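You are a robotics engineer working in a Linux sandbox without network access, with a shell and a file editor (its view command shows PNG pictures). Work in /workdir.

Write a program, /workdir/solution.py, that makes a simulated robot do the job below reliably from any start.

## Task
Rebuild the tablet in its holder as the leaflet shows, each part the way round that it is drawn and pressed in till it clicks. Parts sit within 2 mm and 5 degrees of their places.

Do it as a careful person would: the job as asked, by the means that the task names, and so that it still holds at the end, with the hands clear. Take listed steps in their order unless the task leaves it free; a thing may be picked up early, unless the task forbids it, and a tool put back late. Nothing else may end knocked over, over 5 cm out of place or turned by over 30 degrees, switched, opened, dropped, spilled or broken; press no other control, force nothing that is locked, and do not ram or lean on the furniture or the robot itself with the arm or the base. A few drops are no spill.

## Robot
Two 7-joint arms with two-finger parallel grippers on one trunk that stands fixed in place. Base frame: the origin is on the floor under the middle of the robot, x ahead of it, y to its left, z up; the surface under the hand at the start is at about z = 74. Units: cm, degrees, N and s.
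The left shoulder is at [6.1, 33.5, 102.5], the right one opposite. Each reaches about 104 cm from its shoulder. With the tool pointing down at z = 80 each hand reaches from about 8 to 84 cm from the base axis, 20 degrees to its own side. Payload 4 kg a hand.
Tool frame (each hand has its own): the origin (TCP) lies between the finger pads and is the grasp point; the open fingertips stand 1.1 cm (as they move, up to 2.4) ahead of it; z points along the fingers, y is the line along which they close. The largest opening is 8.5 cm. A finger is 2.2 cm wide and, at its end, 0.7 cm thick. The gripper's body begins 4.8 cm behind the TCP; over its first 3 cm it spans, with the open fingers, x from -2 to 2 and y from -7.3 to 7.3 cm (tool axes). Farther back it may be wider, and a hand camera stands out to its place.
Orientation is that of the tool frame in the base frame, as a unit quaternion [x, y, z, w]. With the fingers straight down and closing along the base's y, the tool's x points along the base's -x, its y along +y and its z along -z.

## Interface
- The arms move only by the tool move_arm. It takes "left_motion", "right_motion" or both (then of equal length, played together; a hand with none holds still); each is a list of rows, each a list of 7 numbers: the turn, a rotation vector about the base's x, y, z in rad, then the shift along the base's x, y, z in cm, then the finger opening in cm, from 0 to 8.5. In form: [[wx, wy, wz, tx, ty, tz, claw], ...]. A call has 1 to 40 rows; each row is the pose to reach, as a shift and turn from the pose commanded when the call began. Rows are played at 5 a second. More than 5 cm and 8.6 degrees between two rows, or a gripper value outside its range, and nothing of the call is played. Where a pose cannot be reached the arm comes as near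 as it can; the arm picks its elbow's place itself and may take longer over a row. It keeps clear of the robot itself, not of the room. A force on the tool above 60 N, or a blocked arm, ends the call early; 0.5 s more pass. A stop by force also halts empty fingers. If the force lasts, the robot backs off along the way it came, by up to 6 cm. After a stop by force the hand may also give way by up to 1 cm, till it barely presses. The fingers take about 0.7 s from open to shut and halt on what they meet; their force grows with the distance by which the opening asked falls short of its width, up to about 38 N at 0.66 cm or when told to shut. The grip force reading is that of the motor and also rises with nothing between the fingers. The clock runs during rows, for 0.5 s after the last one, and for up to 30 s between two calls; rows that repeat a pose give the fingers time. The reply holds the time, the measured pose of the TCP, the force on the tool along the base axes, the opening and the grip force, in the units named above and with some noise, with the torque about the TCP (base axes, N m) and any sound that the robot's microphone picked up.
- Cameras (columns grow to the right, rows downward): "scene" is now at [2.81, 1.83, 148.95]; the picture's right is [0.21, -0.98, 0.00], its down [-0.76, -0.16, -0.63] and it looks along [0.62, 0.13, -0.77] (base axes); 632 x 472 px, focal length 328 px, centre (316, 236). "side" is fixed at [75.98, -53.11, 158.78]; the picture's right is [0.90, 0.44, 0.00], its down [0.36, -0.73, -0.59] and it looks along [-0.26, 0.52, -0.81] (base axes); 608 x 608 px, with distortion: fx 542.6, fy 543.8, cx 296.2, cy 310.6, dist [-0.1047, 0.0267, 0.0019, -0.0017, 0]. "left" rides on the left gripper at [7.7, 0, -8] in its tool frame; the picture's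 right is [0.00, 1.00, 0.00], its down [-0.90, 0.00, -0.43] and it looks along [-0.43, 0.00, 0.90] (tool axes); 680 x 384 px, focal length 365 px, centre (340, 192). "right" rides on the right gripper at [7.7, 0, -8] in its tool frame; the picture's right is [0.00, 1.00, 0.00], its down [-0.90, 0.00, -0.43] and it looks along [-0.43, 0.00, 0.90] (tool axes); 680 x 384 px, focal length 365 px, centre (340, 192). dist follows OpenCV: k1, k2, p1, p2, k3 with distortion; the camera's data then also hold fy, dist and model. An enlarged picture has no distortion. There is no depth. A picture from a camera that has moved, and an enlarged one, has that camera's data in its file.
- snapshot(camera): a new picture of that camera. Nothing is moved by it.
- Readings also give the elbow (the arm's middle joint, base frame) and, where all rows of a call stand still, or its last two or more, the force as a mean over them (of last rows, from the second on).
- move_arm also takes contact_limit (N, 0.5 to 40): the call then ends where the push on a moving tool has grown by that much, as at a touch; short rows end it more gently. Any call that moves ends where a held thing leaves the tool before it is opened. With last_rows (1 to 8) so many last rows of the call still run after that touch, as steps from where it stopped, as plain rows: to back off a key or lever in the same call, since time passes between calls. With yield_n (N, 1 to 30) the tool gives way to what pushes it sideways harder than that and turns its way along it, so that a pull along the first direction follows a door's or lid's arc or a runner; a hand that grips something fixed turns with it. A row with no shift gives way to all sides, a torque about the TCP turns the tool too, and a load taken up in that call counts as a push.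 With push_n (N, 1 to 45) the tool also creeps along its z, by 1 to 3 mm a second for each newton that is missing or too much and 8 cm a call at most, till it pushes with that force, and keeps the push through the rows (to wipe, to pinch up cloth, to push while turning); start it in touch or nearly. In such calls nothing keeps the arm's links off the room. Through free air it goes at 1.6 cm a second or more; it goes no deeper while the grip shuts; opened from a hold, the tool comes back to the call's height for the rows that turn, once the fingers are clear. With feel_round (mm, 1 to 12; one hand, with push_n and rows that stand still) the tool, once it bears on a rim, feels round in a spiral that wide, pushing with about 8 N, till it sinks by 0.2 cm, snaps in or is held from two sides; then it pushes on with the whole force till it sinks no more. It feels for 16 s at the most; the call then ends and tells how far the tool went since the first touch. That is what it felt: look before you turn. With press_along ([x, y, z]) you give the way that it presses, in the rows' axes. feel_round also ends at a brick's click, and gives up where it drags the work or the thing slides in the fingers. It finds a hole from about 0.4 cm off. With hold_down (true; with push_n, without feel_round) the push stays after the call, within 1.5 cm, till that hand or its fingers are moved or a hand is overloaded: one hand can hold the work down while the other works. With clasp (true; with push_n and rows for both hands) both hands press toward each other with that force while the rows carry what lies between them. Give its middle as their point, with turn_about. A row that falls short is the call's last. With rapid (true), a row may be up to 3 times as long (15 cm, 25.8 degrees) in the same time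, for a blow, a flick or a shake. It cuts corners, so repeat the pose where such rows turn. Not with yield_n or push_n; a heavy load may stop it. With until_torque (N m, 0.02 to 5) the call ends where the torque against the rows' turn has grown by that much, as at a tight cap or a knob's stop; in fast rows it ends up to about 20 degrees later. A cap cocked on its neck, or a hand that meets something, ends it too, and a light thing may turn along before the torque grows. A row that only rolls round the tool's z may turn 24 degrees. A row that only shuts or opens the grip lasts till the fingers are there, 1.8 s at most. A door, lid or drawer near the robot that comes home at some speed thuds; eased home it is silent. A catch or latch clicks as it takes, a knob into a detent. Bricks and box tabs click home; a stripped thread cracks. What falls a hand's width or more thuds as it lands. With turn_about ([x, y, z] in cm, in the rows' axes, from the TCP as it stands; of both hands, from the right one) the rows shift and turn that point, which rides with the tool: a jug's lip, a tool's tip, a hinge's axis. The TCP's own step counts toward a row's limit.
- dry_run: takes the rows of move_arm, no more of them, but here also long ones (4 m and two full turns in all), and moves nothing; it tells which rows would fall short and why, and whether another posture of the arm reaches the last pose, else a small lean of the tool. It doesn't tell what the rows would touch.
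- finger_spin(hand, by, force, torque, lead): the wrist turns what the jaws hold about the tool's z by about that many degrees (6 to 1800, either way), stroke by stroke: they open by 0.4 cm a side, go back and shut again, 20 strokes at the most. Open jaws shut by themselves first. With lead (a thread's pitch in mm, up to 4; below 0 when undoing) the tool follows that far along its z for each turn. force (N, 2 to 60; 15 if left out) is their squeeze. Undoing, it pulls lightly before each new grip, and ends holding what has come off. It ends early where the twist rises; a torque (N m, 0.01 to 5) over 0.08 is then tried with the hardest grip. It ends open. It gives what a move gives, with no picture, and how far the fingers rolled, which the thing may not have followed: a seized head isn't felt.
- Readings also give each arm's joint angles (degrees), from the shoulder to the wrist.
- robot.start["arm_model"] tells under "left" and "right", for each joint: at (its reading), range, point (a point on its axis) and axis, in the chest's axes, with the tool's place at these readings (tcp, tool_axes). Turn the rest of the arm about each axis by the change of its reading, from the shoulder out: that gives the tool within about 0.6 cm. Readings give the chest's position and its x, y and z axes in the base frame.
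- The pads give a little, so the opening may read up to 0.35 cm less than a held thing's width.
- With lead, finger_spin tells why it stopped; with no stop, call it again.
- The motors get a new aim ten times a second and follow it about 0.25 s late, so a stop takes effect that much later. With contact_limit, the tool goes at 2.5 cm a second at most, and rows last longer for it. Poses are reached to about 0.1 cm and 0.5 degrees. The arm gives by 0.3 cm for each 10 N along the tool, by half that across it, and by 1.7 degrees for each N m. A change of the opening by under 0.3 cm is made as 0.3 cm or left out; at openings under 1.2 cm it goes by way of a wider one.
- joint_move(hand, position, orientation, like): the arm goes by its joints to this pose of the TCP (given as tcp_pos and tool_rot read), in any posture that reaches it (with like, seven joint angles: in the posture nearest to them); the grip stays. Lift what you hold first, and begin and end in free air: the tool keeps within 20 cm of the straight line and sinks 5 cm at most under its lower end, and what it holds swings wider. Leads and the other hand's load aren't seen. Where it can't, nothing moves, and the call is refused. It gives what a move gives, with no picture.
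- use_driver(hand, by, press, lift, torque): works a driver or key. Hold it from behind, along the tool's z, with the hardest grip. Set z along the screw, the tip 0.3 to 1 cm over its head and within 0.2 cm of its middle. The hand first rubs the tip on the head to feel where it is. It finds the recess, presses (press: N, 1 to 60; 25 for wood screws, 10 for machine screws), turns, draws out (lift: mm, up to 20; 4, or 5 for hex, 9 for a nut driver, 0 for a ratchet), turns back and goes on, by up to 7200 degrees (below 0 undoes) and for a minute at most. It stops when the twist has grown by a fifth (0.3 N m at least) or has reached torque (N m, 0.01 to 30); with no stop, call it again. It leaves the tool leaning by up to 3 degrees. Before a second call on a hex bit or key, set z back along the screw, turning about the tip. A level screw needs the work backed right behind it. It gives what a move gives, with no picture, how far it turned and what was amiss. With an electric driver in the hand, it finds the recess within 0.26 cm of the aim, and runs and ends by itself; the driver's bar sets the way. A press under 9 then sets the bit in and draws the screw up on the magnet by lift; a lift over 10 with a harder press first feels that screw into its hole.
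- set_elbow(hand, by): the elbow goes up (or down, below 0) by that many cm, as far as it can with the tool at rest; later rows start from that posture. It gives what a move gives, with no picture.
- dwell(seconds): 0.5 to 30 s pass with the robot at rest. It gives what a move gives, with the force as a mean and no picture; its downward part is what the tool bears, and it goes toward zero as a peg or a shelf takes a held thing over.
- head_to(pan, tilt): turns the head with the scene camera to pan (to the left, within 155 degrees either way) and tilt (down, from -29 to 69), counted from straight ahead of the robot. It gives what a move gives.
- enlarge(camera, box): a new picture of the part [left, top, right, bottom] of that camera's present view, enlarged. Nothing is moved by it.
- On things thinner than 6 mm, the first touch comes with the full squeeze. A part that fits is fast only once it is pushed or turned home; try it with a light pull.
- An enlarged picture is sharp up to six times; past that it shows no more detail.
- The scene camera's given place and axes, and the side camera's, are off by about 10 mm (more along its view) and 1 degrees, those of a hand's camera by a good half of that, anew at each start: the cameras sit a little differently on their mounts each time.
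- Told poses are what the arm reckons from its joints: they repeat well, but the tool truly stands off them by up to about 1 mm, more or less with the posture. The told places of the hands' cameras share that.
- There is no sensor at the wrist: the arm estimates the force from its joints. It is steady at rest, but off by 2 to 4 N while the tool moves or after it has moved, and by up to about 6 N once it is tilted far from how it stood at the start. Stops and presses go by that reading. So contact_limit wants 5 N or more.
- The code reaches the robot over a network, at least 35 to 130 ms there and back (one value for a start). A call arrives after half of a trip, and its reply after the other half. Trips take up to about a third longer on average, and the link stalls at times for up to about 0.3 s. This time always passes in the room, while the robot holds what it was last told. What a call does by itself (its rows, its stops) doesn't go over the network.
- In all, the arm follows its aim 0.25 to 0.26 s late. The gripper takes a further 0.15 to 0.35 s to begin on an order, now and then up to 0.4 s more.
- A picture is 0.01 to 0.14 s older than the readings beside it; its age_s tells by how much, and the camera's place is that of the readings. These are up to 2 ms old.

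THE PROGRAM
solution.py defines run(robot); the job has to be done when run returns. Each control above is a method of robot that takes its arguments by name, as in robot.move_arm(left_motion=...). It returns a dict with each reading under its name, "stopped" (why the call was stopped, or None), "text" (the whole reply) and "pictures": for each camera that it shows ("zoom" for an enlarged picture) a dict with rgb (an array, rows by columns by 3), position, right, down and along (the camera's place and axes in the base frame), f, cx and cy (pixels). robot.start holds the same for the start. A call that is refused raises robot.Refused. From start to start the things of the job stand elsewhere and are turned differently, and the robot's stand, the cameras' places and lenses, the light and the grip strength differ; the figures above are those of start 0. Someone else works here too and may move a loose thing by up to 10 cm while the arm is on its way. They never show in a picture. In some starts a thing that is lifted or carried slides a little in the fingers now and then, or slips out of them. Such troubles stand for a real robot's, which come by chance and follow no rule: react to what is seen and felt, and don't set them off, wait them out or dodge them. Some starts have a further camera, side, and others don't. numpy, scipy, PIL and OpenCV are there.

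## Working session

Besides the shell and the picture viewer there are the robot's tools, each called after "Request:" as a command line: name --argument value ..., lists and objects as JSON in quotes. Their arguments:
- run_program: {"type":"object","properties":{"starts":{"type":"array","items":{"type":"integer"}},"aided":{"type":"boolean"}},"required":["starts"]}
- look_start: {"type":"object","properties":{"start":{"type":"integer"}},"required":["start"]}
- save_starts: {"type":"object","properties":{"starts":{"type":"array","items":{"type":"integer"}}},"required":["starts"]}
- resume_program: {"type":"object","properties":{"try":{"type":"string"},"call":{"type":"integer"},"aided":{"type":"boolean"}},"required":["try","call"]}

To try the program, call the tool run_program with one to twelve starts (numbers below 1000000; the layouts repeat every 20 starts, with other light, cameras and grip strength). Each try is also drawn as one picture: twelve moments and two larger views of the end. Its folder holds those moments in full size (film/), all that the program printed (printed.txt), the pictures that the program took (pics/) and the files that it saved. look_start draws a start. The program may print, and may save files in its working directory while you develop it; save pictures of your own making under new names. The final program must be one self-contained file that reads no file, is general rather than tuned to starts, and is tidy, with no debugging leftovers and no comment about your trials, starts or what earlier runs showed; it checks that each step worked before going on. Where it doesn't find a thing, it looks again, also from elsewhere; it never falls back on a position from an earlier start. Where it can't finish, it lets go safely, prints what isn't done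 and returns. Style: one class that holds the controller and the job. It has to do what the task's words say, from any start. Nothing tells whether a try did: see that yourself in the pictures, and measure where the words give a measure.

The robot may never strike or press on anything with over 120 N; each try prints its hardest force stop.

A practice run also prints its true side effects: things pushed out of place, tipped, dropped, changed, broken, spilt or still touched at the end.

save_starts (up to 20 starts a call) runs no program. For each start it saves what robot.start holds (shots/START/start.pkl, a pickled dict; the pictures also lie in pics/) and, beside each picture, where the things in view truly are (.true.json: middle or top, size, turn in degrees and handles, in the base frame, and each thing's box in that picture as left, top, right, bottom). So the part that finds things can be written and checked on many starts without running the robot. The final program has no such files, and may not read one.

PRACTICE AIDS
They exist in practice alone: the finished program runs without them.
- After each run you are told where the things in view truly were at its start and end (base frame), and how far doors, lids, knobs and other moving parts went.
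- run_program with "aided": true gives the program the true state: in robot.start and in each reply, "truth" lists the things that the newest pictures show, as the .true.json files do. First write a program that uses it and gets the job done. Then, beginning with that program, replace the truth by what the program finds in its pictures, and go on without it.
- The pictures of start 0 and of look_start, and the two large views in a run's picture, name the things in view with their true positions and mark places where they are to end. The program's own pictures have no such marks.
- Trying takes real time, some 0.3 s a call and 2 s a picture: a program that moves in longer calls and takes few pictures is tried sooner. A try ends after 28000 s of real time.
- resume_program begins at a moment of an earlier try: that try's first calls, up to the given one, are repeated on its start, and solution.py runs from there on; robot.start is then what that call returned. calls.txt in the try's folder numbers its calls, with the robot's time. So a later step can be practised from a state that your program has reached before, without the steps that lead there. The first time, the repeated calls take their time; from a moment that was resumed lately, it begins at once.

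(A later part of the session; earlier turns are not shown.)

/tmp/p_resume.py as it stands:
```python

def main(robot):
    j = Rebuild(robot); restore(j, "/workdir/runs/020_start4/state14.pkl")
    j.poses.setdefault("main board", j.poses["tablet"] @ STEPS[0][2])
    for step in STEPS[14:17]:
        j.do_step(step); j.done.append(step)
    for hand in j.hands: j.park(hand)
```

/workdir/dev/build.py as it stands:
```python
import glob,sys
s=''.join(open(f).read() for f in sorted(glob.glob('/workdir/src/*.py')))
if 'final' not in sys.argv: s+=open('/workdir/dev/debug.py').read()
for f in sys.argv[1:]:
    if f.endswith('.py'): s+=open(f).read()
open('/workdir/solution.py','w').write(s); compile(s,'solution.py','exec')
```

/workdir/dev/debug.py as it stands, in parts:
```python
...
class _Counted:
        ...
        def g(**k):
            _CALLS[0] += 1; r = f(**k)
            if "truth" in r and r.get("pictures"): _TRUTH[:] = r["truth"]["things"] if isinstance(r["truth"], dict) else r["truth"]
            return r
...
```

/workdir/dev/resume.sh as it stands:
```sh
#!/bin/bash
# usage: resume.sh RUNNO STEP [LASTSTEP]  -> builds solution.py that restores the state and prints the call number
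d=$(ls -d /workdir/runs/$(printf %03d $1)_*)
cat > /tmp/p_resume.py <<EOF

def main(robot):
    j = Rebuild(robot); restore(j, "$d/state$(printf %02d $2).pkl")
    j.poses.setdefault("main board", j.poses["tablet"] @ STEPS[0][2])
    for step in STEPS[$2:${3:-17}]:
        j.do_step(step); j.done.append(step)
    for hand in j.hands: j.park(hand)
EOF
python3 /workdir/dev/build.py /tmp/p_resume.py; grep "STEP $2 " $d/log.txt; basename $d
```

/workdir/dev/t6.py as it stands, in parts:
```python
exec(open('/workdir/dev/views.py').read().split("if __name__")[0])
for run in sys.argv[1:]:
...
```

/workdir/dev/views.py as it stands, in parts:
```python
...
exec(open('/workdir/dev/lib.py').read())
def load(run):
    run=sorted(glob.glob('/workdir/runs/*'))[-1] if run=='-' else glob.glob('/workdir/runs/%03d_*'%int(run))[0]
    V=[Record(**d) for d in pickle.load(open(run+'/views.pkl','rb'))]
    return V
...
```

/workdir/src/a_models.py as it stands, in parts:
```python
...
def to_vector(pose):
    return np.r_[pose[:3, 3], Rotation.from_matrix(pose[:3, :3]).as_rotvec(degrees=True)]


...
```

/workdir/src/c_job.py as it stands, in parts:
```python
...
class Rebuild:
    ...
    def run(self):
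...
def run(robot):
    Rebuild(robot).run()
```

View /workdir/runs/022_start0/film.png

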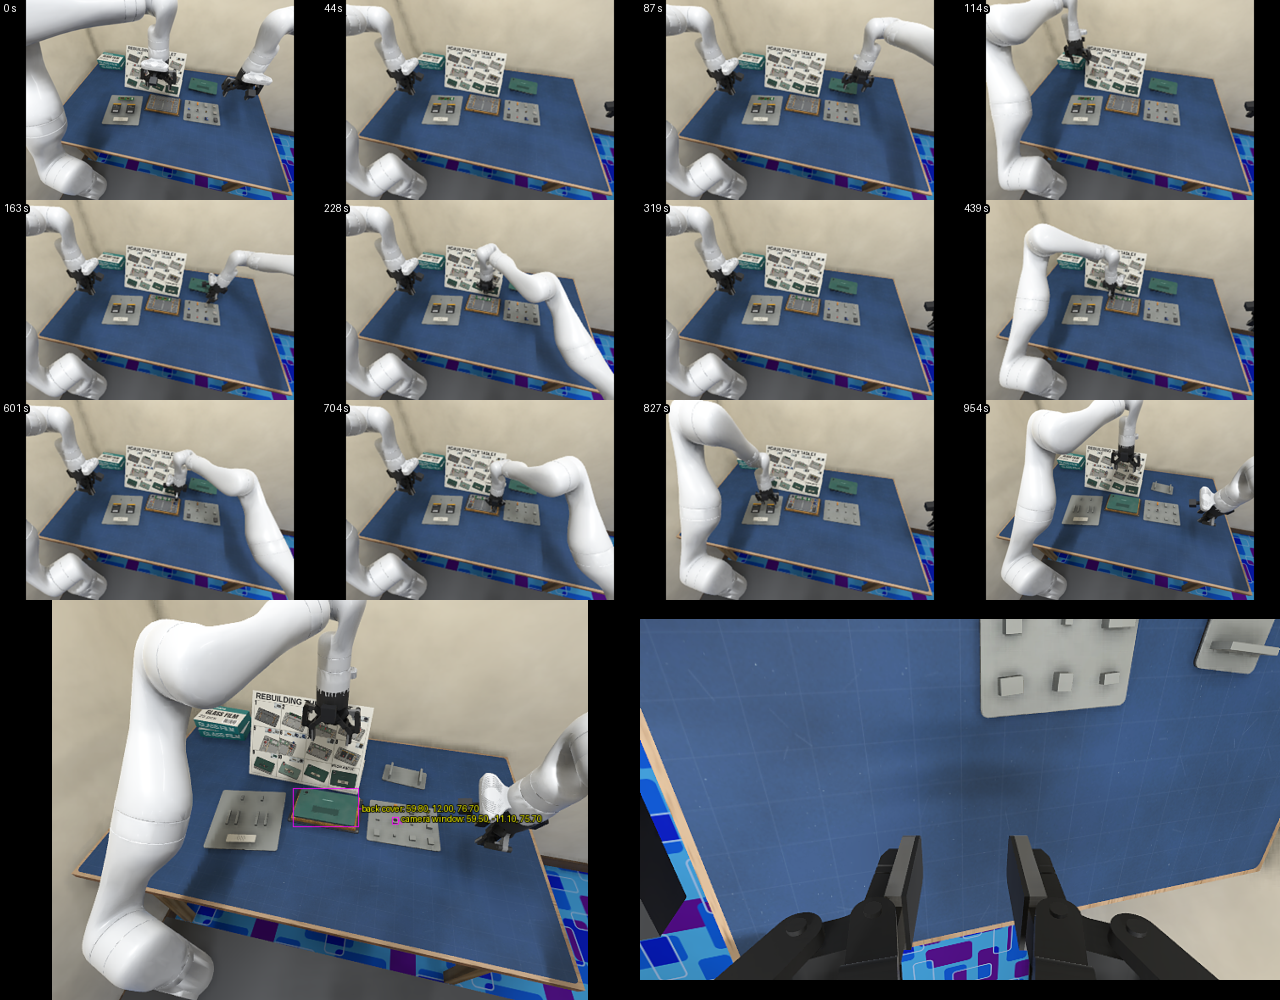

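```bash
cd /workdir && python3 - <<'EOF'
import re
s=open('dev/views.py').read()
s=s.replace("""    run=sorted(glob.glob('/workdir/runs/*'))[-1] if run=='-' else glob.glob('/workdir/runs/%03d_*'%int(run))[0]""","""    run=folder(run)""")
s=s.replace("def load(run):","""def folder(run):
    if run=='-': return sorted(glob.glob('/workdir/runs/*'))[-1]
    n,_,st=run.partition(':')
    return glob.glob('/workdir/runs/%03d_*%s'%(int(n),'start'+st if st else ''))[0]
def load(run):""")
open('dev/views.py','w').write(s)
s=open('dev/resume.sh').read()
s=s.replace("d=$(ls -d /workdir/runs/$(printf %03d $1)_*)","n=${1%%:*}; st=${1#*:}; d=$(ls -d /workdir/runs/$(printf %03d $n)_*start$st)")
open('dev/resume.sh','w').write(s)
EOF
python3 - <<'EOF'
exec(open('/workdir/dev/views.py').read().split("if __name__")[0])
V=load('22:0')
for v in V:
    if 'antenna' in v.tag or 'card' in v.tag or 'charg' in v.tag: print(v.tag, v.t, '%.2f'%v.best[2] if hasattr(v,'best') else '', to_vector(v.best[1]) if hasattr(v,'best') else '')
EOF
grep -v "^ *[0-9.]*  *\['" runs/022_start0/log.txt | cut -c1-220 | sed -n '190,$p'
```

```text
17 survey r card reader 81.1 1.00 [ 65.354 -22.14   75.516  -0.      0.      4.819]
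18 survey r antenna 81.1 1.00 [ 65.024 -10.943  75.489   0.      0.      1.22 ]
19 survey r charging board 81.1 0.90 [ 53.499 -16.936  74.297  -0.      0.    -86.254]
72 measure r card reader 367.6 0.90 [ 65.268 -22.084  75.516  -0.     -0.      4.92 ]
73 measure r card reader 369.1 0.94 [ 65.253 -22.088  75.531  -0.     -0.      4.869]
74 pick r card reader 373.9 0.57 [ 65.51  -21.911  75.499  -0.     -0.      5.121]
76 survey r card reader 383.8 0.97 [ 65.308 -21.822  75.491  -0.      0.      5.663]
78 measure r card reader 396.5 0.91 [ 65.245 -21.772  75.491  -0.     -0.      5.8  ]
79 measure r card reader 398.1 0.94 [ 65.33  -21.757  75.407  -0.     -0.      5.723]
80 pick r card reader 402.8 0.88 [ 65.326 -21.78   75.437  -0.     -0.      5.993]
81 look_at_held r card reader 408.1 0.96 [ 43.852   8.041  77.557   0.188   0.028 -89.925]
82 measure l card reader 427.3 1.00 [ 44.07    8.065  73.967   0.     -0.    -90.319]
83 measure l card reader 429.2 0.98 [ 44.032   8.041  74.064   0.      0.    -90.338]
84 pick l card reader 433.8 0.92 [ 44.078   8.104  74.015   0.      0.    -90.541]
85 look_at_held l card reader 438.7 0.89 [ 61.768  20.089  77.635  -0.084  -0.055 -90.17 ]
87 check l card reader 447.2 0.92 [ 61.926  20.315  76.029  -0.      0.    -88.509]
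88 check l card reader 454.1 0.91 [ 61.871  20.262  75.929  -0.      0.    -88.458]
89 measure r antenna 463.5 0.00 [ 65.024 -10.943  75.489   0.      0.      1.22 ]
91 survey r antenna 473.3 1.00 [ 65.062 -10.992  75.459   0.     -0.      1.008]
92 measure r antenna 482.5 0.00 [ 65.062 -10.992  75.459   0.     -0.      1.008]
94 survey r antenna 492.6 1.00 [ 65.062 -10.936  75.456  -0.     -0.      1.046]
95 measure r antenna 501.9 0.00 [ 65.062 -10.936  75.456  -0.     -0.      1.046]
97 survey r antenna 511.6 1.00 [ 65.055 -10.923  75.455   0.     -0.      0.973]
98 measure r antenna 520.9 0.00 [ 65.055 -10.923  75.455   0.     -0.      0.973]
99 measure r charging board 530.4 0.52 [ 53.973 -16.531  74.297  -0.      0.    -85.573]
101 survey r charging board 537.8 0.88 [ 53.99  -16.842  75.412   0.     -0.    -85.904]
102 measure r charging board 545.5 0.83 [ 53.932 -16.807  75.412   0.     -0.    -86.385]
103 measure r charging board 546.9 0.85 [ 53.969 -16.845  75.359   0.     -0.    -86.463]
104 pick r charging board 551.6 0.87 [ 54.008 -16.854  75.413   0.      0.    -84.336]
105 look_at_held r charging board 556.1 0.81 [ 61.511   3.89   77.593   0.414  -0.362 -89.107]
107 check r charging board 564.6 0.94 [ 61.432   4.009  76.008   0.      0.    -91.138]
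108 check r charging board 573.0 0.90 [ 61.487   4.012  75.908   0.      0.    -91.607]
 821.2 PLAN battery ('left', 'cost 0.1', 'w', np.float64(5.42), 'post', array([ -0.  ,   0.  ,   0.  , 180.18]))
 830.0   measured [ 51.25  32.33  75.45  -0.     0.   -78.78] z-floor -0.47 match 0.95
 836.3   held [-0.03 -0.09 -0.05 -0.11  0.1   0.36] match 0.90 w 5.4
 839.0   slid [ 0.   -0.    0.   -0.    0.   -0.01] match 0.92 w 5.4
 839.0   refresh [-0.17  0.04 -0.08  0.    0.   -0.05] match 0.85
 847.0   CHECK [-0.01  0.02  0.    0.    0.   -0.08] match 0.78
 852.6    text: ['heard: snap']
 855.3   PRESS clicks 13 of 13
 855.3   CHECK [-0.03  0.    0.    0.    0.   -0.  ] match 0.84
 855.3 STEP 13 battery call 570
 855.3 PLAN battery ('left', 'cost 0.5', 'w', np.float64(5.42), 'post', array([ -0.  ,   0.  ,   0.  , 180.18]))
 860.7   measured [ 49.68  41.8   75.46  -0.     0.   -79.29] z-floor -0.46 match 0.98
 867.2   held [-0.02 -0.03  0.01 -0.19  0.06  0.09] match 0.92 w 5.4
 870.8   slid [ 0.01  0.    0.   -0.   -0.   -0.08] match 0.92 w 5.4
 870.8   refresh [ 0.01 -0.05 -0.01 -0.   -0.   -0.01] match 0.62
 878.4   CHECK [ 0.02  0.03  0.   -0.   -0.    0.21] match 0.95
 885.9    text: ['heard: snap']
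 888.8   PRESS clicks 14 of 14
 888.8   CHECK [-0.03  0.08  0.   -0.    0.    0.1 ] match 0.86
 888.8 STEP 14 back cover call 597
 898.0    truth [([82.5, -14.1, 77.0], -96.0, 0)]
 898.0    coverfit [ 82.51 -14.06  77.19   0.    -0.   -96.08] 1.00
 898.0    coverfit [ 82.1  -14.39  75.02   0.    -0.   -96.22] 0.55
 898.0    coverfit [ 82.51 -14.06  77.16   0.    -0.   -96.08] 1.00
 898.0 survey [ 79.97 -15.89  75.92] {'back cover': [[82.51, -14.06, 77.19, -96.08]]}
 901.7    truth [([82.5, -14.1, 77.0], -96.0, 0)]
 901.7    coverfit [ 82.44 -14.04  77.19  -0.    -0.   -96.01] 1.00
 903.4    truth [([82.5, -14.1, 77.0], -96.0, 0)]
 903.4    coverfit [ 82.49 -14.04  77.19  -0.    -0.   -96.11] 1.00
 903.4    coverfit [ 82.47 -14.04  77.18   0.    -0.   -96.14] 1.00
 903.4   measured [ 82.47 -14.04  77.18   0.    -0.   -96.14] z-floor 1.27 match 1.00
 915.7   done pinch_cover [('right', array([  -0.  ,    0.32,    6.59,    0.  , -127.28, -127.28]))]
 926.4   done carry_cover [('right', array([  -0.  ,    0.32,    6.59,    0.  , -127.28, -127.28]))]
 930.0    truth [([59.9, 11.9, 78.7], -90.0, 15)]
 930.0    coverfit [ 60.    11.87  78.9  -11.44  11.66 -89.96] 0.98
 930.0    coverfit [ 60.79  11.87  78.67 -11.79  11.72 -89.72] 0.53
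 941.2   done lay_cover []
 945.8   !! play the right arm stopped: out of reach
 945.8   !! square_cover the right arm stopped: out of reach
 945.8   !! fit_part the right arm stopped: out of reach
 953.7   !! play the right arm stopped: out of reach
 953.7 real 699.2950823307037 cpu 72.54090691 views 165
```

```bash
cd /workdir && python3 dev/views.py 22:0 3 0.7 72 73 74 89 91 92 99 102 104
```

```text
(no output)
```

View /workdir/dev/a.png

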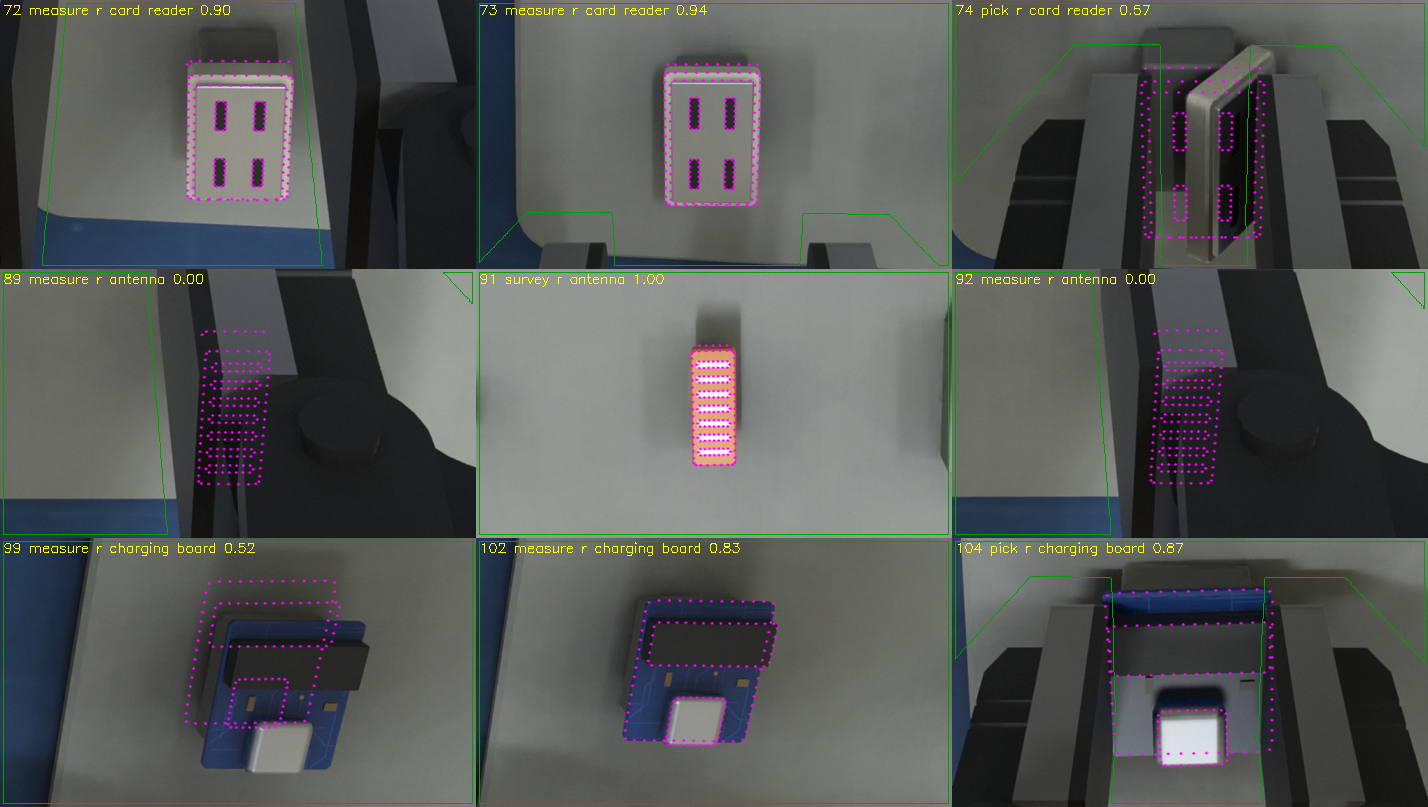

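```bash
cd /workdir && awk '$1>=367 && $1<=410' runs/022_start0/log.txt | cut -c1-200 | head -40; python3 - <<'EOF'
exec(open('/workdir/dev/views.py').read().split("if __name__")[0])
V=load('22:0')
print(sorted({t['name'] for v in V for t in v.truth}))
last={}
for v in V:
    for t in v.truth:
        if any(w in t['name'] for w in ('tablet','holder','frame','mat','tray')):
            k=(tuple(t['centre']),t['yaw'])
            if last.get(t['name'])!=k: print(v.tag,v.t,t['name'],k)
            last[t['name']]=k
EOF
```

```text
 367.6       ['measure'] r err [ 0.01 -0.05  0.04] F [ 1.1  0.9 -1.7] w 2.28 0.0 q [-11  50 -38  85  34  57 149]
 369.1       ['measure'] r err [ 0.02 -0.03 -0.1 ] F [ 0.6 -1.  -0.7] w 2.28 0.1 q [ -6  57 -37  67  33  66 154]
 369.1   measured [ 65.27 -22.09  75.5   -0.    -0.     4.87] z-floor -0.42 match 0.94
 370.2       ['pick'] r err [0.03 0.05 0.06] F [-0.7  0.4 -1.7] w 2.28 0.1 q [ -6  59 -36  68  34  63 153]
 371.9       ['pick'] r err [0.01 0.03 0.05] F [ 1.4 -0.1 -0.8] w 2.28 0.1 q [ -6  60 -36  69  35  61 153]
 373.9       ['pick'] r err [0.03 0.17 0.09] F [1.5 1.8 2. ] w 1.15 1.4 q [ -6  60 -36  69  35  61 153]
 373.9   !! pick the grip missed it
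 373.9   !! fit_part the grip missed it
 375.6       ['release'] r err [-0.01 -0.02  0.04] F [1.2 1.9 0.9] w 1.61 0.5 q [ -6  60 -36  69  35  61 153]
 376.9       ['release'] r err [ 0.01 -0.03  0.02] F [-0.1 -0.2 -1.2] w 1.56 0.1 q [ -6  60 -36  69  35  62 153]
 377.9       ['release'] r err [-0.01 -0.04  0.05] F [-0.3  1.1 -2.5] w 1.56 0.0 q [ -6  57 -37  67  33  66 154]
 383.8       ['view_from_above'] r err [-0.03 -0.02  0.06] F [ 1.2  0.3 -1.2] w 8.52 0.0 q [11 44  3 55 -2 81 -9]
 383.8 survey [ 65.35 -22.14  75.52] {'card reader': [[65.31, -21.82, 75.49, 5.66]]}
 383.8 PLAN card reader None
 389.0       ['view_from_above'] r err [0.01 0.01 0.03] F [ 0.2 -0.3 -1.4] w 8.52 0.1 q [ 48  46   2  60  -1  74 -47]
 389.0   RELAY [  4.   -16.    -1.95   0.     0.    -0.  ]
 389.0 PLAN card reader ('right', 'cost 3.4', 'w', np.float64(1.43), 'post', array([ -0.  ,  -0.  ,  -0.  , -89.82]))
 389.0 PLAN card reader ('left', 'cost 2.4', 'w', np.float64(1.43), 'post', array([ 0.  ,  0.  ,  0.  , 90.18]))
 395.3       ['pick'] r err [ 0.03 -0.03 -0.  ] F [ 0.3  0.6 -0.5] w 2.21 0.0 q [ -8  58 -41  67  37  68 153]
 396.5       ['measure'] r err [-0.01 -0.01 -0.01] F [ 0.2 -0.1  0.1] w 2.21 0.2 q [-12  51 -42  85  37  59 147]
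 398.1       ['measure'] r err [-0.04  0.04 -0.04] F [ 0.2  0.7 -1. ] w 2.21 0.0 q [ -8  58 -41  67  37  68 152]
 398.1   measured [ 65.32 -21.76  75.44  -0.    -0.     5.72] z-floor -0.48 match 0.94
 399.3       ['pick'] r err [ 0.   -0.03  0.06] F [-1.3  0.7 -0.2] w 2.21 0.0 q [ -7  60 -40  68  38  64 152]
 401.0       ['pick'] r err [ 0.01 -0.03  0.01] F [-0.4 -0.2 -1.3] w 2.21 0.0 q [ -7  62 -39  68  39  63 151]
 402.8       ['pick'] r err [ 0.02 -0.03  0.03] F [-0.4 -0.2 -1.3] w 1.39 18.6 q [ -7  62 -39  68  39  63 151]
 404.2       ['pick'] r err [ 0.02 -0.07  0.06] F [-0.7 -0.2 -1.4] w 1.39 18.8 q [ -7  60 -40  68  38  65 152]
 404.2   held [-0.01 -0.   -0.03 -0.28 -0.02  0.49] match 0.88 w 1.39
 408.1       ['set_down'] r err [-0.04  0.03  0.04] F [ 0.9  0.3 -0.4] w 1.39 18.2 q [ 39  49 -15  81  15  52  32]
 408.1   slid [-0.   -0.01 -0.   -0.    0.   -0.08] match 0.96 w 1.39
['antenna module', 'back cover', 'camera window', 'card reader', 'charging board', 'headphone socket', 'large camera', 'loudspeaker', 'main board', 'small camera', 'small shield', 'tablet battery', 'vibration motor', 'wide shield']
0 view_from_above l  11.6 tablet battery ((49.7, 41.8, 75.7), -79.0)
0 view_from_above l  11.6 tablet battery ((51.3, 32.3, 75.7), -79.0)
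1 view_from_above l  15.0 tablet battery ((49.7, 41.8, 75.7), -79.0)
1 view_from_above l  15.0 tablet battery ((51.3, 32.3, 75.7), -79.0)
2 view_from_above l  19.6 tablet battery ((49.7, 41.8, 75.7), -79.0)
2 view_from_above l  19.6 tablet battery ((51.3, 32.3, 75.7), -79.0)
3 view_from_above l  24.0 tablet battery ((49.7, 41.8, 75.7), -79.0)
3 view_from_above l  24.0 tablet battery ((51.3, 32.3, 75.7), -79.0)
4 view_from_above l  29.0 tablet battery ((49.7, 41.8, 75.7), -79.0)
4 view_from_above l  29.0 tablet battery ((51.3, 32.3, 75.7), -79.0)
5 view_from_above l  33.4 tablet battery ((49.7, 41.8, 75.7), -79.0)
5 view_from_above l  33.4 tablet battery ((51.3, 32.3, 75.7), -79.0)
6 view_from_above r  49.3 tablet battery ((49.7, 41.8, 75.7), -79.0)
6 view_from_above r  49.3 tablet battery ((51.3, 32.3, 75.7), -79.0)
7 view_from_above r  53.9 tablet battery ((49.7, 41.8, 75.7), -79.0)
7 view_from_above r  53.9 tablet battery ((51.3, 32.3, 75.7), -79.0)
8 view_from_above r  58.5 tablet battery ((49.7, 41.8, 75.7), -79.0)
8 view_from_above r  58.5 tablet battery ((51.3, 32.3, 75.7), -79.0)
9 view_from_above r  63.5 tablet battery ((49.7, 41.8, 75.7), -79.0)
9 view_from_above r  63.5 tablet battery ((51.3, 32.3, 75.7), -79.0)
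10 view_from_above r  68.0 tablet battery ((49.7, 41.8, 75.7), -79.0)
10 view_from_above r  68.0 tablet battery ((51.3, 32.3, 75.7), -79.0)
11 view_from_above r  81.1 tablet battery ((49.7, 41.8, 75.7), -79.0)
11 view_from_above r  81.1 tablet battery ((51.3, 32.3, 75.7), -79.0)
12 survey r wide shield 81.1 tablet battery ((49.7, 41.8, 75.7), -79.0)
12 survey r wide shield 81.1 tablet battery ((51.3, 32.3, 75.7), -79.0)
13 survey r small shield 81.1 tablet battery ((49.7, 41.8, 75.7), -79.0)
13 survey r small shield 81.1 tablet battery ((51.3, 32.3, 75.7), -79.0)
14 survey r large camera 81.1 tablet battery ((49.7, 41.8, 75.7), -79.0)
14 survey r large camera 81.1 tablet battery ((51.3, 32.3, 75.7), -79.0)
15 survey r small camera 81.1 tablet battery ((49.7, 41.8, 75.7), -79.0)
15 survey r small camera 81.1 tablet battery ((51.3, 32.3, 75.7), -79.0)
16 survey r vibration motor 81.1 tablet battery ((49.7, 41.8, 75.7), -79.0)
16 survey r vibration motor 81.1 tablet battery ((51.3, 32.3, 75.7), -79.0)
17 survey r card reader 81.1 tablet battery ((49.7, 41.8, 75.7), -79.0)
17 survey r card reader 81.1 tablet battery ((51.3, 32.3, 75.7), -79.0)
18 survey r antenna 81.1 tablet battery ((49.7, 41.8, 75.7), -79.0)
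18 survey r antenna 81.1 tablet battery ((51.3, 32.3, 75.7), -79.0)
19 survey r charging board 81.1 tablet battery ((49.7, 41.8, 75.7), -79.0)
19 survey r charging board 81.1 tablet battery ((51.3, 32.3, 75.7), -79.0)
20 survey r headphone socket 81.1 tablet battery ((49.7, 41.8, 75.7), -79.0)
20 survey r headphone socket 81.1 tablet battery ((51.3, 32.3, 75.7), -79.0)
21 survey r loudspeaker 81.1 tablet battery ((49.7, 41.8, 75.7), -79.0)
21 survey r loudspeaker 81.1 tablet battery ((51.3, 32.3, 75.7), -79.0)
22 survey r loudspeaker 81.1 tablet battery ((49.7, 41.8, 75.7), -79.0)
22 survey r loudspeaker 81.1 tablet battery ((51.3, 32.3, 75.7), -79.0)
23 survey r camera window 81.1 tablet battery ((49.7, 41.8, 75.7), -79.0)
23 survey r camera window 81.1 tablet battery ((51.3, 32.3, 75.7), -79.0)
24 view_from_above l  111.3 tablet battery ((49.7, 41.8, 75.7), -79.0)
24 view_from_above l  111.3 tablet battery ((51.3, 32.3, 75.7), -79.0)
25 survey l main board 111.3 tablet battery ((49.7, 41.8, 75.7), -79.0)
25 survey l main board 111.3 tablet battery ((51.3, 32.3, 75.7), -79.0)
26 survey l battery 111.3 tablet battery ((49.7, 41.8, 75.7), -79.0)
26 survey l battery 111.3 tablet battery ((51.3, 32.3, 75.7), -79.0)
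27 survey l battery 111.3 tablet battery ((49.7, 41.8, 75.7), -79.0)
27 survey l battery 111.3 tablet battery ((51.3, 32.3, 75.7), -79.0)
28 survey l white plate 111.3 tablet battery ((49.7, 41.8, 75.7), -79.0)
28 survey l white plate 111.3 tablet battery ((51.3, 32.3, 75.7), -79.0)
29 measure l main board 123.8 tablet battery ((49.7, 41.8, 75.7), -79.0)
29 measure l main board 123.8 tablet battery ((51.3, 32.3, 75.7), -79.0)
30 measure l main board 125.3 tablet battery ((49.7, 41.8, 75.7), -79.0)
30 measure l main board 125.3 tablet battery ((51.3, 32.3, 75.7), -79.0)
31 pick l main board 130.2 tablet battery ((49.7, 41.8, 75.7), -79.0)
31 pick l main board 130.2 tablet battery ((51.3, 32.3, 75.7), -79.0)
32 look_at_held l main board 134.8 tablet battery ((49.7, 41.8, 75.7), -79.0)
32 look_at_held l main board 134.8 tablet battery ((51.3, 32.3, 75.7), -79.0)
33 refresh l tablet 134.8 tablet battery ((49.7, 41.8, 75.7), -79.0)
33 refresh l tablet 134.8 tablet battery ((51.3, 32.3, 75.7), -79.0)
34 check l main board 142.6 tablet battery ((49.7, 41.8, 75.7), -79.0)
34 check l main board 142.6 tablet battery ((51.3, 32.3, 75.7), -79.0)
35 check l main board 155.8 tablet battery ((49.7, 41.8, 75.7), -79.0)
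35 check l main board 155.8 tablet battery ((51.3, 32.3, 75.7), -79.0)
36 measure r wide shield 164.8 tablet battery ((49.7, 41.8, 75.7), -79.0)
36 measure r wide shield 164.8 tablet battery ((51.3, 32.3, 75.7), -79.0)
37 measure r wide shield 166.3 tablet battery ((49.7, 41.8, 75.7), -79.0)
37 measure r wide shield 166.3 tablet battery ((51.3, 32.3, 75.7), -79.0)
38 pick r wide shield 171.0 tablet battery ((49.7, 41.8, 75.7), -79.0)
38 pick r wide shield 171.0 tablet battery ((51.3, 32.3, 75.7), -79.0)
39 look_at_held r wide shield 176.3 tablet battery ((49.7, 41.8, 75.7), -79.0)
39 look_at_held r wide shield 176.3 tablet battery ((51.3, 32.3, 75.7), -79.0)
40 refresh r main board 176.3 tablet battery ((49.7, 41.8, 75.7), -79.0)
40 refresh r main board 176.3 tablet battery ((51.3, 32.3, 75.7), -79.0)
41 check r wide shield 184.8 tablet battery ((49.7, 41.8, 75.7), -79.0)
41 check r wide shield 184.8 tablet battery ((51.3, 32.3, 75.7), -79.0)
42 check r wide shield 199.5 tablet battery ((49.7, 41.8, 75.7), -79.0)
42 check r wide shield 199.5 tablet battery ((51.3, 32.3, 75.7), -79.0)
43 measure r small shield 204.4 tablet battery ((49.7, 41.8, 75.7), -79.0)
43 measure r small shield 204.4 tablet battery ((51.3, 32.3, 75.7), -79.0)
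44 measure r small shield 205.8 tablet battery ((49.7, 41.8, 75.7), -79.0)
44 measure r small shield 205.8 tablet battery ((51.3, 32.3, 75.7), -79.0)
45 pick r small shield 210.6 tablet battery ((49.7, 41.8, 75.7), -79.0)
45 pick r small shield 210.6 tablet battery ((51.3, 32.3, 75.7), -79.0)
46 look_at_held r small shield 215.6 tablet battery ((49.7, 41.8, 75.7), -79.0)
46 look_at_held r small shield 215.6 tablet battery ((51.3, 32.3, 75.7), -79.0)
47 refresh r main board 215.6 tablet battery ((49.7, 41.8, 75.7), -79.0)
47 refresh r main board 215.6 tablet battery ((51.3, 32.3, 75.7), -79.0)
48 check r small shield 223.8 tablet battery ((49.7, 41.8, 75.7), -79.0)
48 check r small shield 223.8 tablet battery ((51.3, 32.3, 75.7), -79.0)
49 check r small shield 236.8 tablet battery ((49.7, 41.8, 75.7), -79.0)
49 check r small shield 236.8 tablet battery ((51.3, 32.3, 75.7), -79.0)
50 measure l large camera 247.8 tablet battery ((49.7, 41.8, 75.7), -79.0)
50 measure l large camera 247.8 tablet battery ((51.3, 32.3, 75.7), -79.0)
51 measure l large camera 249.4 tablet battery ((49.7, 41.8, 75.7), -79.0)
51 measure l large camera 249.4 tablet battery ((51.3, 32.3, 75.7), -79.0)
52 pick l large camera 253.8 tablet battery ((49.7, 41.8, 75.7), -79.0)
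52 pick l large camera 253.8 tablet battery ((51.3, 32.3, 75.7), -79.0)
53 look_at_held l large camera 258.2 tablet battery ((49.7, 41.8, 75.7), -79.0)
53 look_at_held l large camera 258.2 tablet battery ((51.3, 32.3, 75.7), -79.0)
54 refresh l tablet 258.2 tablet battery ((49.7, 41.8, 75.7), -79.0)
54 refresh l tablet 258.2 tablet battery ((51.3, 32.3, 75.7), -79.0)
55 check l large camera 266.1 tablet battery ((49.7, 41.8, 75.7), -79.0)
55 check l large camera 266.1 tablet battery ((51.3, 32.3, 75.7), -79.0)
56 check l large camera 276.4 tablet battery ((49.7, 41.8, 75.7), -79.0)
56 check l large camera 276.4 tablet battery ((51.3, 32.3, 75.7), -79.0)
57 measure r small camera 287.0 tablet battery ((49.7, 41.8, 75.7), -79.0)
57 measure r small camera 287.0 tablet battery ((51.3, 32.3, 75.7), -79.0)
58 measure r small camera 288.4 tablet battery ((49.7, 41.8, 75.7), -79.0)
58 measure r small camera 288.4 tablet battery ((51.3, 32.3, 75.7), -79.0)
59 pick r small camera 293.0 tablet battery ((49.7, 41.8, 75.7), -79.0)
59 pick r small camera 293.0 tablet battery ((51.3, 32.3, 75.7), -79.0)
60 look_at_held r small camera 297.3 tablet battery ((49.7, 41.8, 75.7), -79.0)
60 look_at_held r small camera 297.3 tablet battery ((51.3, 32.3, 75.7), -79.0)
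61 refresh r tablet 297.3 tablet battery ((49.7, 41.8, 75.7), -79.0)
61 refresh r tablet 297.3 tablet battery ((51.3, 32.3, 75.7), -79.0)
62 check r small camera 305.1 tablet battery ((49.7, 41.8, 75.7), -79.0)
62 check r small camera 305.1 tablet battery ((51.3, 32.3, 75.7), -79.0)
63 check r small camera 313.9 tablet battery ((49.7, 41.8, 75.7), -79.0)
63 check r small camera 313.9 tablet battery ((51.3, 32.3, 75.7), -79.0)
64 measure l vibration motor 324.9 tablet battery ((49.7, 41.8, 75.7), -79.0)
64 measure l vibration motor 324.9 tablet battery ((51.3, 32.3, 75.7), -79.0)
65 measure l vibration motor 326.3 tablet battery ((49.7, 41.8, 75.7), -79.0)
65 measure l vibration motor 326.3 tablet battery ((51.3, 32.3, 75.7), -79.0)
66 pick l vibration motor 331.3 tablet battery ((49.7, 41.8, 75.7), -79.0)
66 pick l vibration motor 331.3 tablet battery ((51.3, 32.3, 75.7), -79.0)
67 look_at_held l vibration motor 336.1 tablet battery ((49.7, 41.8, 75.7), -79.0)
67 look_at_held l vibration motor 336.1 tablet battery ((51.3, 32.3, 75.7), -79.0)
68 refresh l tablet 336.1 tablet battery ((49.7, 41.8, 75.7), -79.0)
68 refresh l tablet 336.1 tablet battery ((51.3, 32.3, 75.7), -79.0)
69 check l vibration motor 343.8 tablet battery ((49.7, 41.8, 75.7), -79.0)
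69 check l vibration motor 343.8 tablet battery ((51.3, 32.3, 75.7), -79.0)
70 check l vibration motor 352.1 tablet battery ((49.7, 41.8, 75.7), -79.0)
70 check l vibration motor 352.1 tablet battery ((51.3, 32.3, 75.7), -79.0)
71 view_from_above r  359.9 tablet battery ((49.7, 41.8, 75.7), -79.0)
71 view_from_above r  359.9 tablet battery ((51.3, 32.3, 75.7), -79.0)
72 measure r card reader 367.6 tablet battery ((49.7, 41.8, 75.7), -79.0)
72 measure r card reader 367.6 tablet battery ((51.3, 32.3, 75.7), -79.0)
73 measure r card reader 369.1 tablet battery ((49.7, 41.8, 75.7), -79.0)
73 measure r card reader 369.1 tablet battery ((51.3, 32.3, 75.7), -79.0)
74 pick r card reader 373.9 tablet battery ((49.7, 41.8, 75.7), -79.0)
74 pick r card reader 373.9 tablet battery ((51.3, 32.3, 75.7), -79.0)
75 view_from_above r  383.8 tablet battery ((49.7, 41.8, 75.7), -79.0)
75 view_from_above r  383.8 tablet battery ((51.3, 32.3, 75.7), -79.0)
76 survey r card reader 383.8 tablet battery ((49.7, 41.8, 75.7), -79.0)
76 survey r card reader 383.8 tablet battery ((51.3, 32.3, 75.7), -79.0)
77 view_from_above r  389.0 tablet battery ((49.7, 41.8, 75.7), -79.0)
77 view_from_above r  389.0 tablet battery ((51.3, 32.3, 75.7), -79.0)
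78 measure r card reader 396.5 tablet battery ((49.7, 41.8, 75.7), -79.0)
78 measure r card reader 396.5 tablet battery ((51.3, 32.3, 75.7), -79.0)
79 measure r card reader 398.1 tablet battery ((49.7, 41.8, 75.7), -79.0)
79 measure r card reader 398.1 tablet battery ((51.3, 32.3, 75.7), -79.0)
80 pick r card reader 402.8 tablet battery ((49.7, 41.8, 75.7), -79.0)
80 pick r card reader 402.8 tablet battery ((51.3, 32.3, 75.7), -79.0)
81 look_at_held r card reader 408.1 tablet battery ((49.7, 41.8, 75.7), -79.0)
81 look_at_held r card reader 408.1 tablet battery ((51.3, 32.3, 75.7), -79.0)
82 measure l card reader 427.3 tablet battery ((49.7, 41.8, 75.7), -79.0)
82 measure l card reader 427.3 tablet battery ((51.3, 32.3, 75.7), -79.0)
83 measure l card reader 429.2 tablet battery ((49.7, 41.8, 75.7), -79.0)
83 measure l card reader 429.2 tablet battery ((51.3, 32.3, 75.7), -79.0)
84 pick l card reader 433.8 tablet battery ((49.7, 41.8, 75.7), -79.0)
84 pick l card reader 433.8 tablet battery ((51.3, 32.3, 75.7), -79.0)
85 look_at_held l card reader 438.7 tablet battery ((49.7, 41.8, 75.7), -79.0)
85 look_at_held l card reader 438.7 tablet battery ((51.3, 32.3, 75.7), -79.0)
86 refresh l tablet 438.7 tablet battery ((49.7, 41.8, 75.7), -79.0)
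86 refresh l tablet 438.7 tablet battery ((51.3, 32.3, 75.7), -79.0)
87 check l card reader 447.2 tablet battery ((49.7, 41.8, 75.7), -79.0)
87 check l card reader 447.2 tablet battery ((51.3, 32.3, 75.7), -79.0)
88 check l card reader 454.1 tablet battery ((49.7, 41.8, 75.7), -79.0)
88 check l card reader 454.1 tablet battery ((51.3, 32.3, 75.7), -79.0)
89 measure r antenna 463.5 tablet battery ((49.7, 41.8, 75.7), -79.0)
89 measure r antenna 463.5 tablet battery ((51.3, 32.3, 75.7), -79.0)
90 view_from_above r  473.3 tablet battery ((49.7, 41.8, 75.7), -79.0)
90 view_from_above r  473.3 tablet battery ((51.3, 32.3, 75.7), -79.0)
91 survey r antenna 473.3 tablet battery ((49.7, 41.8, 75.7), -79.0)
91 survey r antenna 473.3 tablet battery ((51.3, 32.3, 75.7), -79.0)
92 measure r antenna 482.5 tablet battery ((49.7, 41.8, 75.7), -79.0)
92 measure r antenna 482.5 tablet battery ((51.3, 32.3, 75.7), -79.0)
93 view_from_above r  492.6 tablet battery ((49.7, 41.8, 75.7), -79.0)
93 view_from_above r  492.6 tablet battery ((51.3, 32.3, 75.7), -79.0)
94 survey r antenna 492.6 tablet battery ((49.7, 41.8, 75.7), -79.0)
94 survey r antenna 492.6 tablet battery ((51.3, 32.3, 75.7), -79.0)
95 measure r antenna 501.9 tablet battery ((49.7, 41.8, 75.7), -79.0)
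95 measure r antenna 501.9 tablet battery ((51.3, 32.3, 75.7), -79.0)
96 view_from_above r  511.6 tablet battery ((49.7, 41.8, 75.7), -79.0)
96 view_from_above r  511.6 tablet battery ((51.3, 32.3, 75.7), -79.0)
97 survey r antenna 511.6 tablet battery ((49.7, 41.8, 75.7), -79.0)
97 survey r antenna 511.6 tablet battery ((51.3, 32.3, 75.7), -79.0)
98 measure r antenna 520.9 tablet battery ((49.7, 41.8, 75.7), -79.0)
98 measure r antenna 520.9 tablet battery ((51.3, 32.3, 75.7), -79.0)
99 measure r charging board 530.4 tablet battery ((49.7, 41.8, 75.7), -79.0)
99 measure r charging board 530.4 tablet battery ((51.3, 32.3, 75.7), -79.0)
100 view_from_above r  537.8 tablet battery ((49.7, 41.8, 75.7), -79.0)
100 view_from_above r  537.8 tablet battery ((51.3, 32.3, 75.7), -79.0)
101 survey r charging board 537.8 tablet battery ((49.7, 41.8, 75.7), -79.0)
101 survey r charging board 537.8 tablet battery ((51.3, 32.3, 75.7), -79.0)
102 measure r charging board 545.5 tablet battery ((49.7, 41.8, 75.7), -79.0)
102 measure r charging board 545.5 tablet battery ((51.3, 32.3, 75.7), -79.0)
103 measure r charging board 546.9 tablet battery ((49.7, 41.8, 75.7), -79.0)
103 measure r charging board 546.9 tablet battery ((51.3, 32.3, 75.7), -79.0)
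104 pick r charging board 551.6 tablet battery ((49.7, 41.8, 75.7), -79.0)
104 pick r charging board 551.6 tablet battery ((51.3, 32.3, 75.7), -79.0)
105 look_at_held r charging board 556.1 tablet battery ((49.7, 41.8, 75.7), -79.0)
105 look_at_held r charging board 556.1 tablet battery ((51.3, 32.3, 75.7), -79.0)
106 refresh r tablet 556.1 tablet battery ((49.7, 41.8, 75.7), -79.0)
106 refresh r tablet 556.1 tablet battery ((51.3, 32.3, 75.7), -79.0)
107 check r charging board 564.6 tablet battery ((49.7, 41.8, 75.7), -79.0)
107 check r charging board 564.6 tablet battery ((51.3, 32.3, 75.7), -79.0)
108 check r charging board 573.0 tablet battery ((49.7, 41.8, 75.7), -79.0)
108 check r charging board 573.0 tablet battery ((51.3, 32.3, 75.7), -79.0)
109 measure r headphone socket 576.8 tablet battery ((49.7, 41.8, 75.7), -79.0)
109 measure r headphone socket 576.8 tablet battery ((51.3, 32.3, 75.7), -79.0)
110 measure r headphone socket 578.3 tablet battery ((49.7, 41.8, 75.7), -79.0)
110 measure r headphone socket 578.3 tablet battery ((51.3, 32.3, 75.7), -79.0)
111 pick r headphone socket 583.0 tablet battery ((49.7, 41.8, 75.7), -79.0)
111 pick r headphone socket 583.0 tablet battery ((51.3, 32.3, 75.7), -79.0)
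112 look_at_held r headphone socket 586.5 tablet battery ((49.7, 41.8, 75.7), -79.0)
112 look_at_held r headphone socket 586.5 tablet battery ((51.3, 32.3, 75.7), -79.0)
113 refresh r tablet 586.5 tablet battery ((49.7, 41.8, 75.7), -79.0)
113 refresh r tablet 586.5 tablet battery ((51.3, 32.3, 75.7), -79.0)
114 check r headphone socket 594.9 tablet battery ((49.7, 41.8, 75.7), -79.0)
114 check r headphone socket 594.9 tablet battery ((51.3, 32.3, 75.7), -79.0)
115 check r headphone socket 608.9 tablet battery ((49.7, 41.8, 75.7), -79.0)
115 check r headphone socket 608.9 tablet battery ((51.3, 32.3, 75.7), -79.0)
116 measure r loudspeaker 613.7 tablet battery ((49.7, 41.8, 75.7), -79.0)
116 measure r loudspeaker 613.7 tablet battery ((51.3, 32.3, 75.7), -79.0)
117 measure r loudspeaker 615.2 tablet battery ((49.7, 41.8, 75.7), -79.0)
117 measure r loudspeaker 615.2 tablet battery ((51.3, 32.3, 75.7), -79.0)
118 pick r loudspeaker 619.8 tablet battery ((49.7, 41.8, 75.7), -79.0)
118 pick r loudspeaker 619.8 tablet battery ((51.3, 32.3, 75.7), -79.0)
119 look_at_held r loudspeaker 625.5 tablet battery ((49.7, 41.8, 75.7), -79.0)
119 look_at_held r loudspeaker 625.5 tablet battery ((51.3, 32.3, 75.7), -79.0)
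120 refresh r tablet 625.5 tablet battery ((49.7, 41.8, 75.7), -79.0)
120 refresh r tablet 625.5 tablet battery ((51.3, 32.3, 75.7), -79.0)
121 check r loudspeaker 633.8 tablet battery ((49.7, 41.8, 75.7), -79.0)
121 check r loudspeaker 633.8 tablet battery ((51.3, 32.3, 75.7), -79.0)
122 check r loudspeaker 645.3 tablet battery ((49.7, 41.8, 75.7), -79.0)
122 check r loudspeaker 645.3 tablet battery ((51.3, 32.3, 75.7), -79.0)
123 measure r loudspeaker 649.3 tablet battery ((49.7, 41.8, 75.7), -79.0)
123 measure r loudspeaker 649.3 tablet battery ((51.3, 32.3, 75.7), -79.0)
124 measure r loudspeaker 651.5 tablet battery ((49.7, 41.8, 75.7), -79.0)
124 measure r loudspeaker 651.5 tablet battery ((51.3, 32.3, 75.7), -79.0)
125 pick r loudspeaker 656.5 tablet battery ((49.7, 41.8, 75.7), -79.0)
125 pick r loudspeaker 656.5 tablet battery ((51.3, 32.3, 75.7), -79.0)
126 look_at_held r loudspeaker 660.0 tablet battery ((49.7, 41.8, 75.7), -79.0)
126 look_at_held r loudspeaker 660.0 tablet battery ((51.3, 32.3, 75.7), -79.0)
127 refresh r tablet 660.0 tablet battery ((49.7, 41.8, 75.7), -79.0)
127 refresh r tablet 660.0 tablet battery ((51.3, 32.3, 75.7), -79.0)
128 check r loudspeaker 667.5 tablet battery ((49.7, 41.8, 75.7), -79.0)
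128 check r loudspeaker 667.5 tablet battery ((51.3, 32.3, 75.7), -79.0)
129 view_from_above l  723.1 tablet battery ((49.7, 41.8, 75.7), -79.0)
129 view_from_above l  723.1 tablet battery ((51.3, 32.3, 75.7), -79.0)
130 survey l loudspeaker 723.1 tablet battery ((49.7, 41.8, 75.7), -79.0)
130 survey l loudspeaker 723.1 tablet battery ((51.3, 32.3, 75.7), -79.0)
131 measure l loudspeaker 728.1 tablet battery ((49.7, 41.8, 75.7), -79.0)
131 measure l loudspeaker 728.1 tablet battery ((51.3, 32.3, 75.7), -79.0)
132 measure l loudspeaker 729.8 tablet battery ((49.7, 41.8, 75.7), -79.0)
132 measure l loudspeaker 729.8 tablet battery ((51.3, 32.3, 75.7), -79.0)
133 pick l loudspeaker 734.8 tablet battery ((49.7, 41.8, 75.7), -79.0)
133 pick l loudspeaker 734.8 tablet battery ((51.3, 32.3, 75.7), -79.0)
134 look_at_held l loudspeaker 737.4 tablet battery ((49.7, 41.8, 75.7), -79.0)
134 look_at_held l loudspeaker 737.4 tablet battery ((51.3, 32.3, 75.7), -79.0)
135 refresh l tablet 737.4 tablet battery ((49.7, 41.8, 75.7), -79.0)
135 refresh l tablet 737.4 tablet battery ((51.3, 32.3, 75.7), -79.0)
136 check l loudspeaker 745.1 tablet battery ((49.7, 41.8, 75.7), -79.0)
136 check l loudspeaker 745.1 tablet battery ((51.3, 32.3, 75.7), -79.0)
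137 view_from_above l  790.7 tablet battery ((49.7, 41.8, 75.7), -79.0)
137 view_from_above l  790.7 tablet battery ((51.3, 32.3, 75.7), -79.0)
138 survey l loudspeaker 790.7 tablet battery ((49.7, 41.8, 75.7), -79.0)
138 survey l loudspeaker 790.7 tablet battery ((51.3, 32.3, 75.7), -79.0)
139 measure l loudspeaker 796.0 tablet battery ((49.7, 41.8, 75.7), -79.0)
139 measure l loudspeaker 796.0 tablet battery ((51.3, 32.3, 75.7), -79.0)
140 measure l loudspeaker 797.5 tablet battery ((49.7, 41.8, 75.7), -79.0)
140 measure l loudspeaker 797.5 tablet battery ((51.3, 32.3, 75.7), -79.0)
141 pick l loudspeaker 802.2 tablet battery ((49.7, 41.8, 75.7), -79.0)
141 pick l loudspeaker 802.2 tablet battery ((51.3, 32.3, 75.7), -79.0)
142 view_from_above l  808.0 tablet battery ((49.7, 41.8, 75.7), -79.0)
142 view_from_above l  808.0 tablet battery ((51.3, 32.3, 75.7), -79.0)
143 survey l loudspeaker 808.0 tablet battery ((49.7, 41.8, 75.7), -79.0)
143 survey l loudspeaker 808.0 tablet battery ((51.3, 32.3, 75.7), -79.0)
144 measure l loudspeaker 817.3 tablet battery ((49.7, 41.8, 75.7), -79.0)
144 measure l loudspeaker 817.3 tablet battery ((51.3, 32.3, 75.7), -79.0)
145 measure l battery 828.6 tablet battery ((49.7, 41.8, 75.7), -79.0)
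145 measure l battery 828.6 tablet battery ((51.3, 32.3, 75.7), -79.0)
146 measure l battery 830.0 tablet battery ((49.7, 41.8, 75.7), -79.0)
146 measure l battery 830.0 tablet battery ((51.3, 32.3, 75.7), -79.0)
147 pick l battery 834.9 tablet battery ((49.7, 41.8, 75.7), -79.0)
147 pick l battery 834.9 tablet battery ((51.3, 32.4, 75.8), -78.0)
148 look_at_held l battery 839.0 tablet battery ((49.7, 41.8, 75.7), -79.0)
148 look_at_held l battery 839.0 tablet battery ((58.4, 15.2, 77.9), -90.0)
149 refresh l tablet 839.0 tablet battery ((49.7, 41.8, 75.7), -79.0)
149 refresh l tablet 839.0 tablet battery ((58.4, 15.2, 77.9), -90.0)
150 check l battery 847.0 tablet battery ((49.7, 41.8, 75.7), -79.0)
150 check l battery 847.0 tablet battery ((58.5, 15.3, 76.5), -90.0)
151 check l battery 855.3 tablet battery ((49.7, 41.8, 75.7), -79.0)
151 check l battery 855.3 tablet battery ((58.5, 15.3, 76.4), -90.0)
152 measure l battery 859.2 tablet battery ((49.7, 41.8, 75.7), -79.0)
152 measure l battery 859.2 tablet battery ((58.5, 15.3, 76.4), -90.0)
153 measure l battery 860.7 tablet battery ((49.7, 41.8, 75.7), -79.0)
153 measure l battery 860.7 tablet battery ((58.5, 15.3, 76.4), -90.0)
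154 pick l battery 865.7 tablet battery ((49.7, 41.9, 75.7), -79.0)
154 pick l battery 865.7 tablet battery ((58.5, 15.3, 76.4), -90.0)
155 look_at_held l battery 870.8 tablet battery ((58.4, 9.0, 77.9), -90.0)
155 look_at_held l battery 870.8 tablet battery ((58.5, 15.3, 76.4), -90.0)
156 refresh l tablet 870.8 tablet battery ((58.4, 9.0, 77.9), -90.0)
156 refresh l tablet 870.8 tablet battery ((58.5, 15.3, 76.4), -90.0)
157 check l battery 878.4 tablet battery ((58.4, 8.9, 76.3), -90.0)
157 check l battery 878.4 tablet battery ((58.5, 15.2, 76.2), -90.0)
158 check l battery 888.8 tablet battery ((58.5, 9.0, 76.2), -90.0)
158 check l battery 888.8 tablet battery ((58.5, 15.2, 76.2), -90.0)
159 view_from_above r  898.0 tablet battery ((58.5, 9.0, 76.2), -90.0)
159 view_from_above r  898.0 tablet battery ((58.5, 15.2, 76.2), -90.0)
160 survey r back cover 898.0 tablet battery ((58.5, 9.0, 76.2), -90.0)
160 survey r back cover 898.0 tablet battery ((58.5, 15.2, 76.2), -90.0)
161 measure r back cover 901.7 tablet battery ((58.5, 9.0, 76.2), -90.0)
161 measure r back cover 901.7 tablet battery ((58.5, 15.2, 76.2), -90.0)
162 measure r back cover 903.4 tablet battery ((58.5, 9.0, 76.2), -90.0)
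162 measure r back cover 903.4 tablet battery ((58.5, 15.2, 76.2), -90.0)
163 view_from_above l  930.0 tablet battery ((58.5, 9.0, 76.2), -90.0)
163 view_from_above l  930.0 tablet battery ((58.5, 15.2, 76.2), -90.0)
164 lay_cover l back cover 930.0 tablet battery ((58.5, 9.0, 76.2), -90.0)
164 lay_cover l back cover 930.0 tablet battery ((58.5, 15.2, 76.2), -90.0)
```

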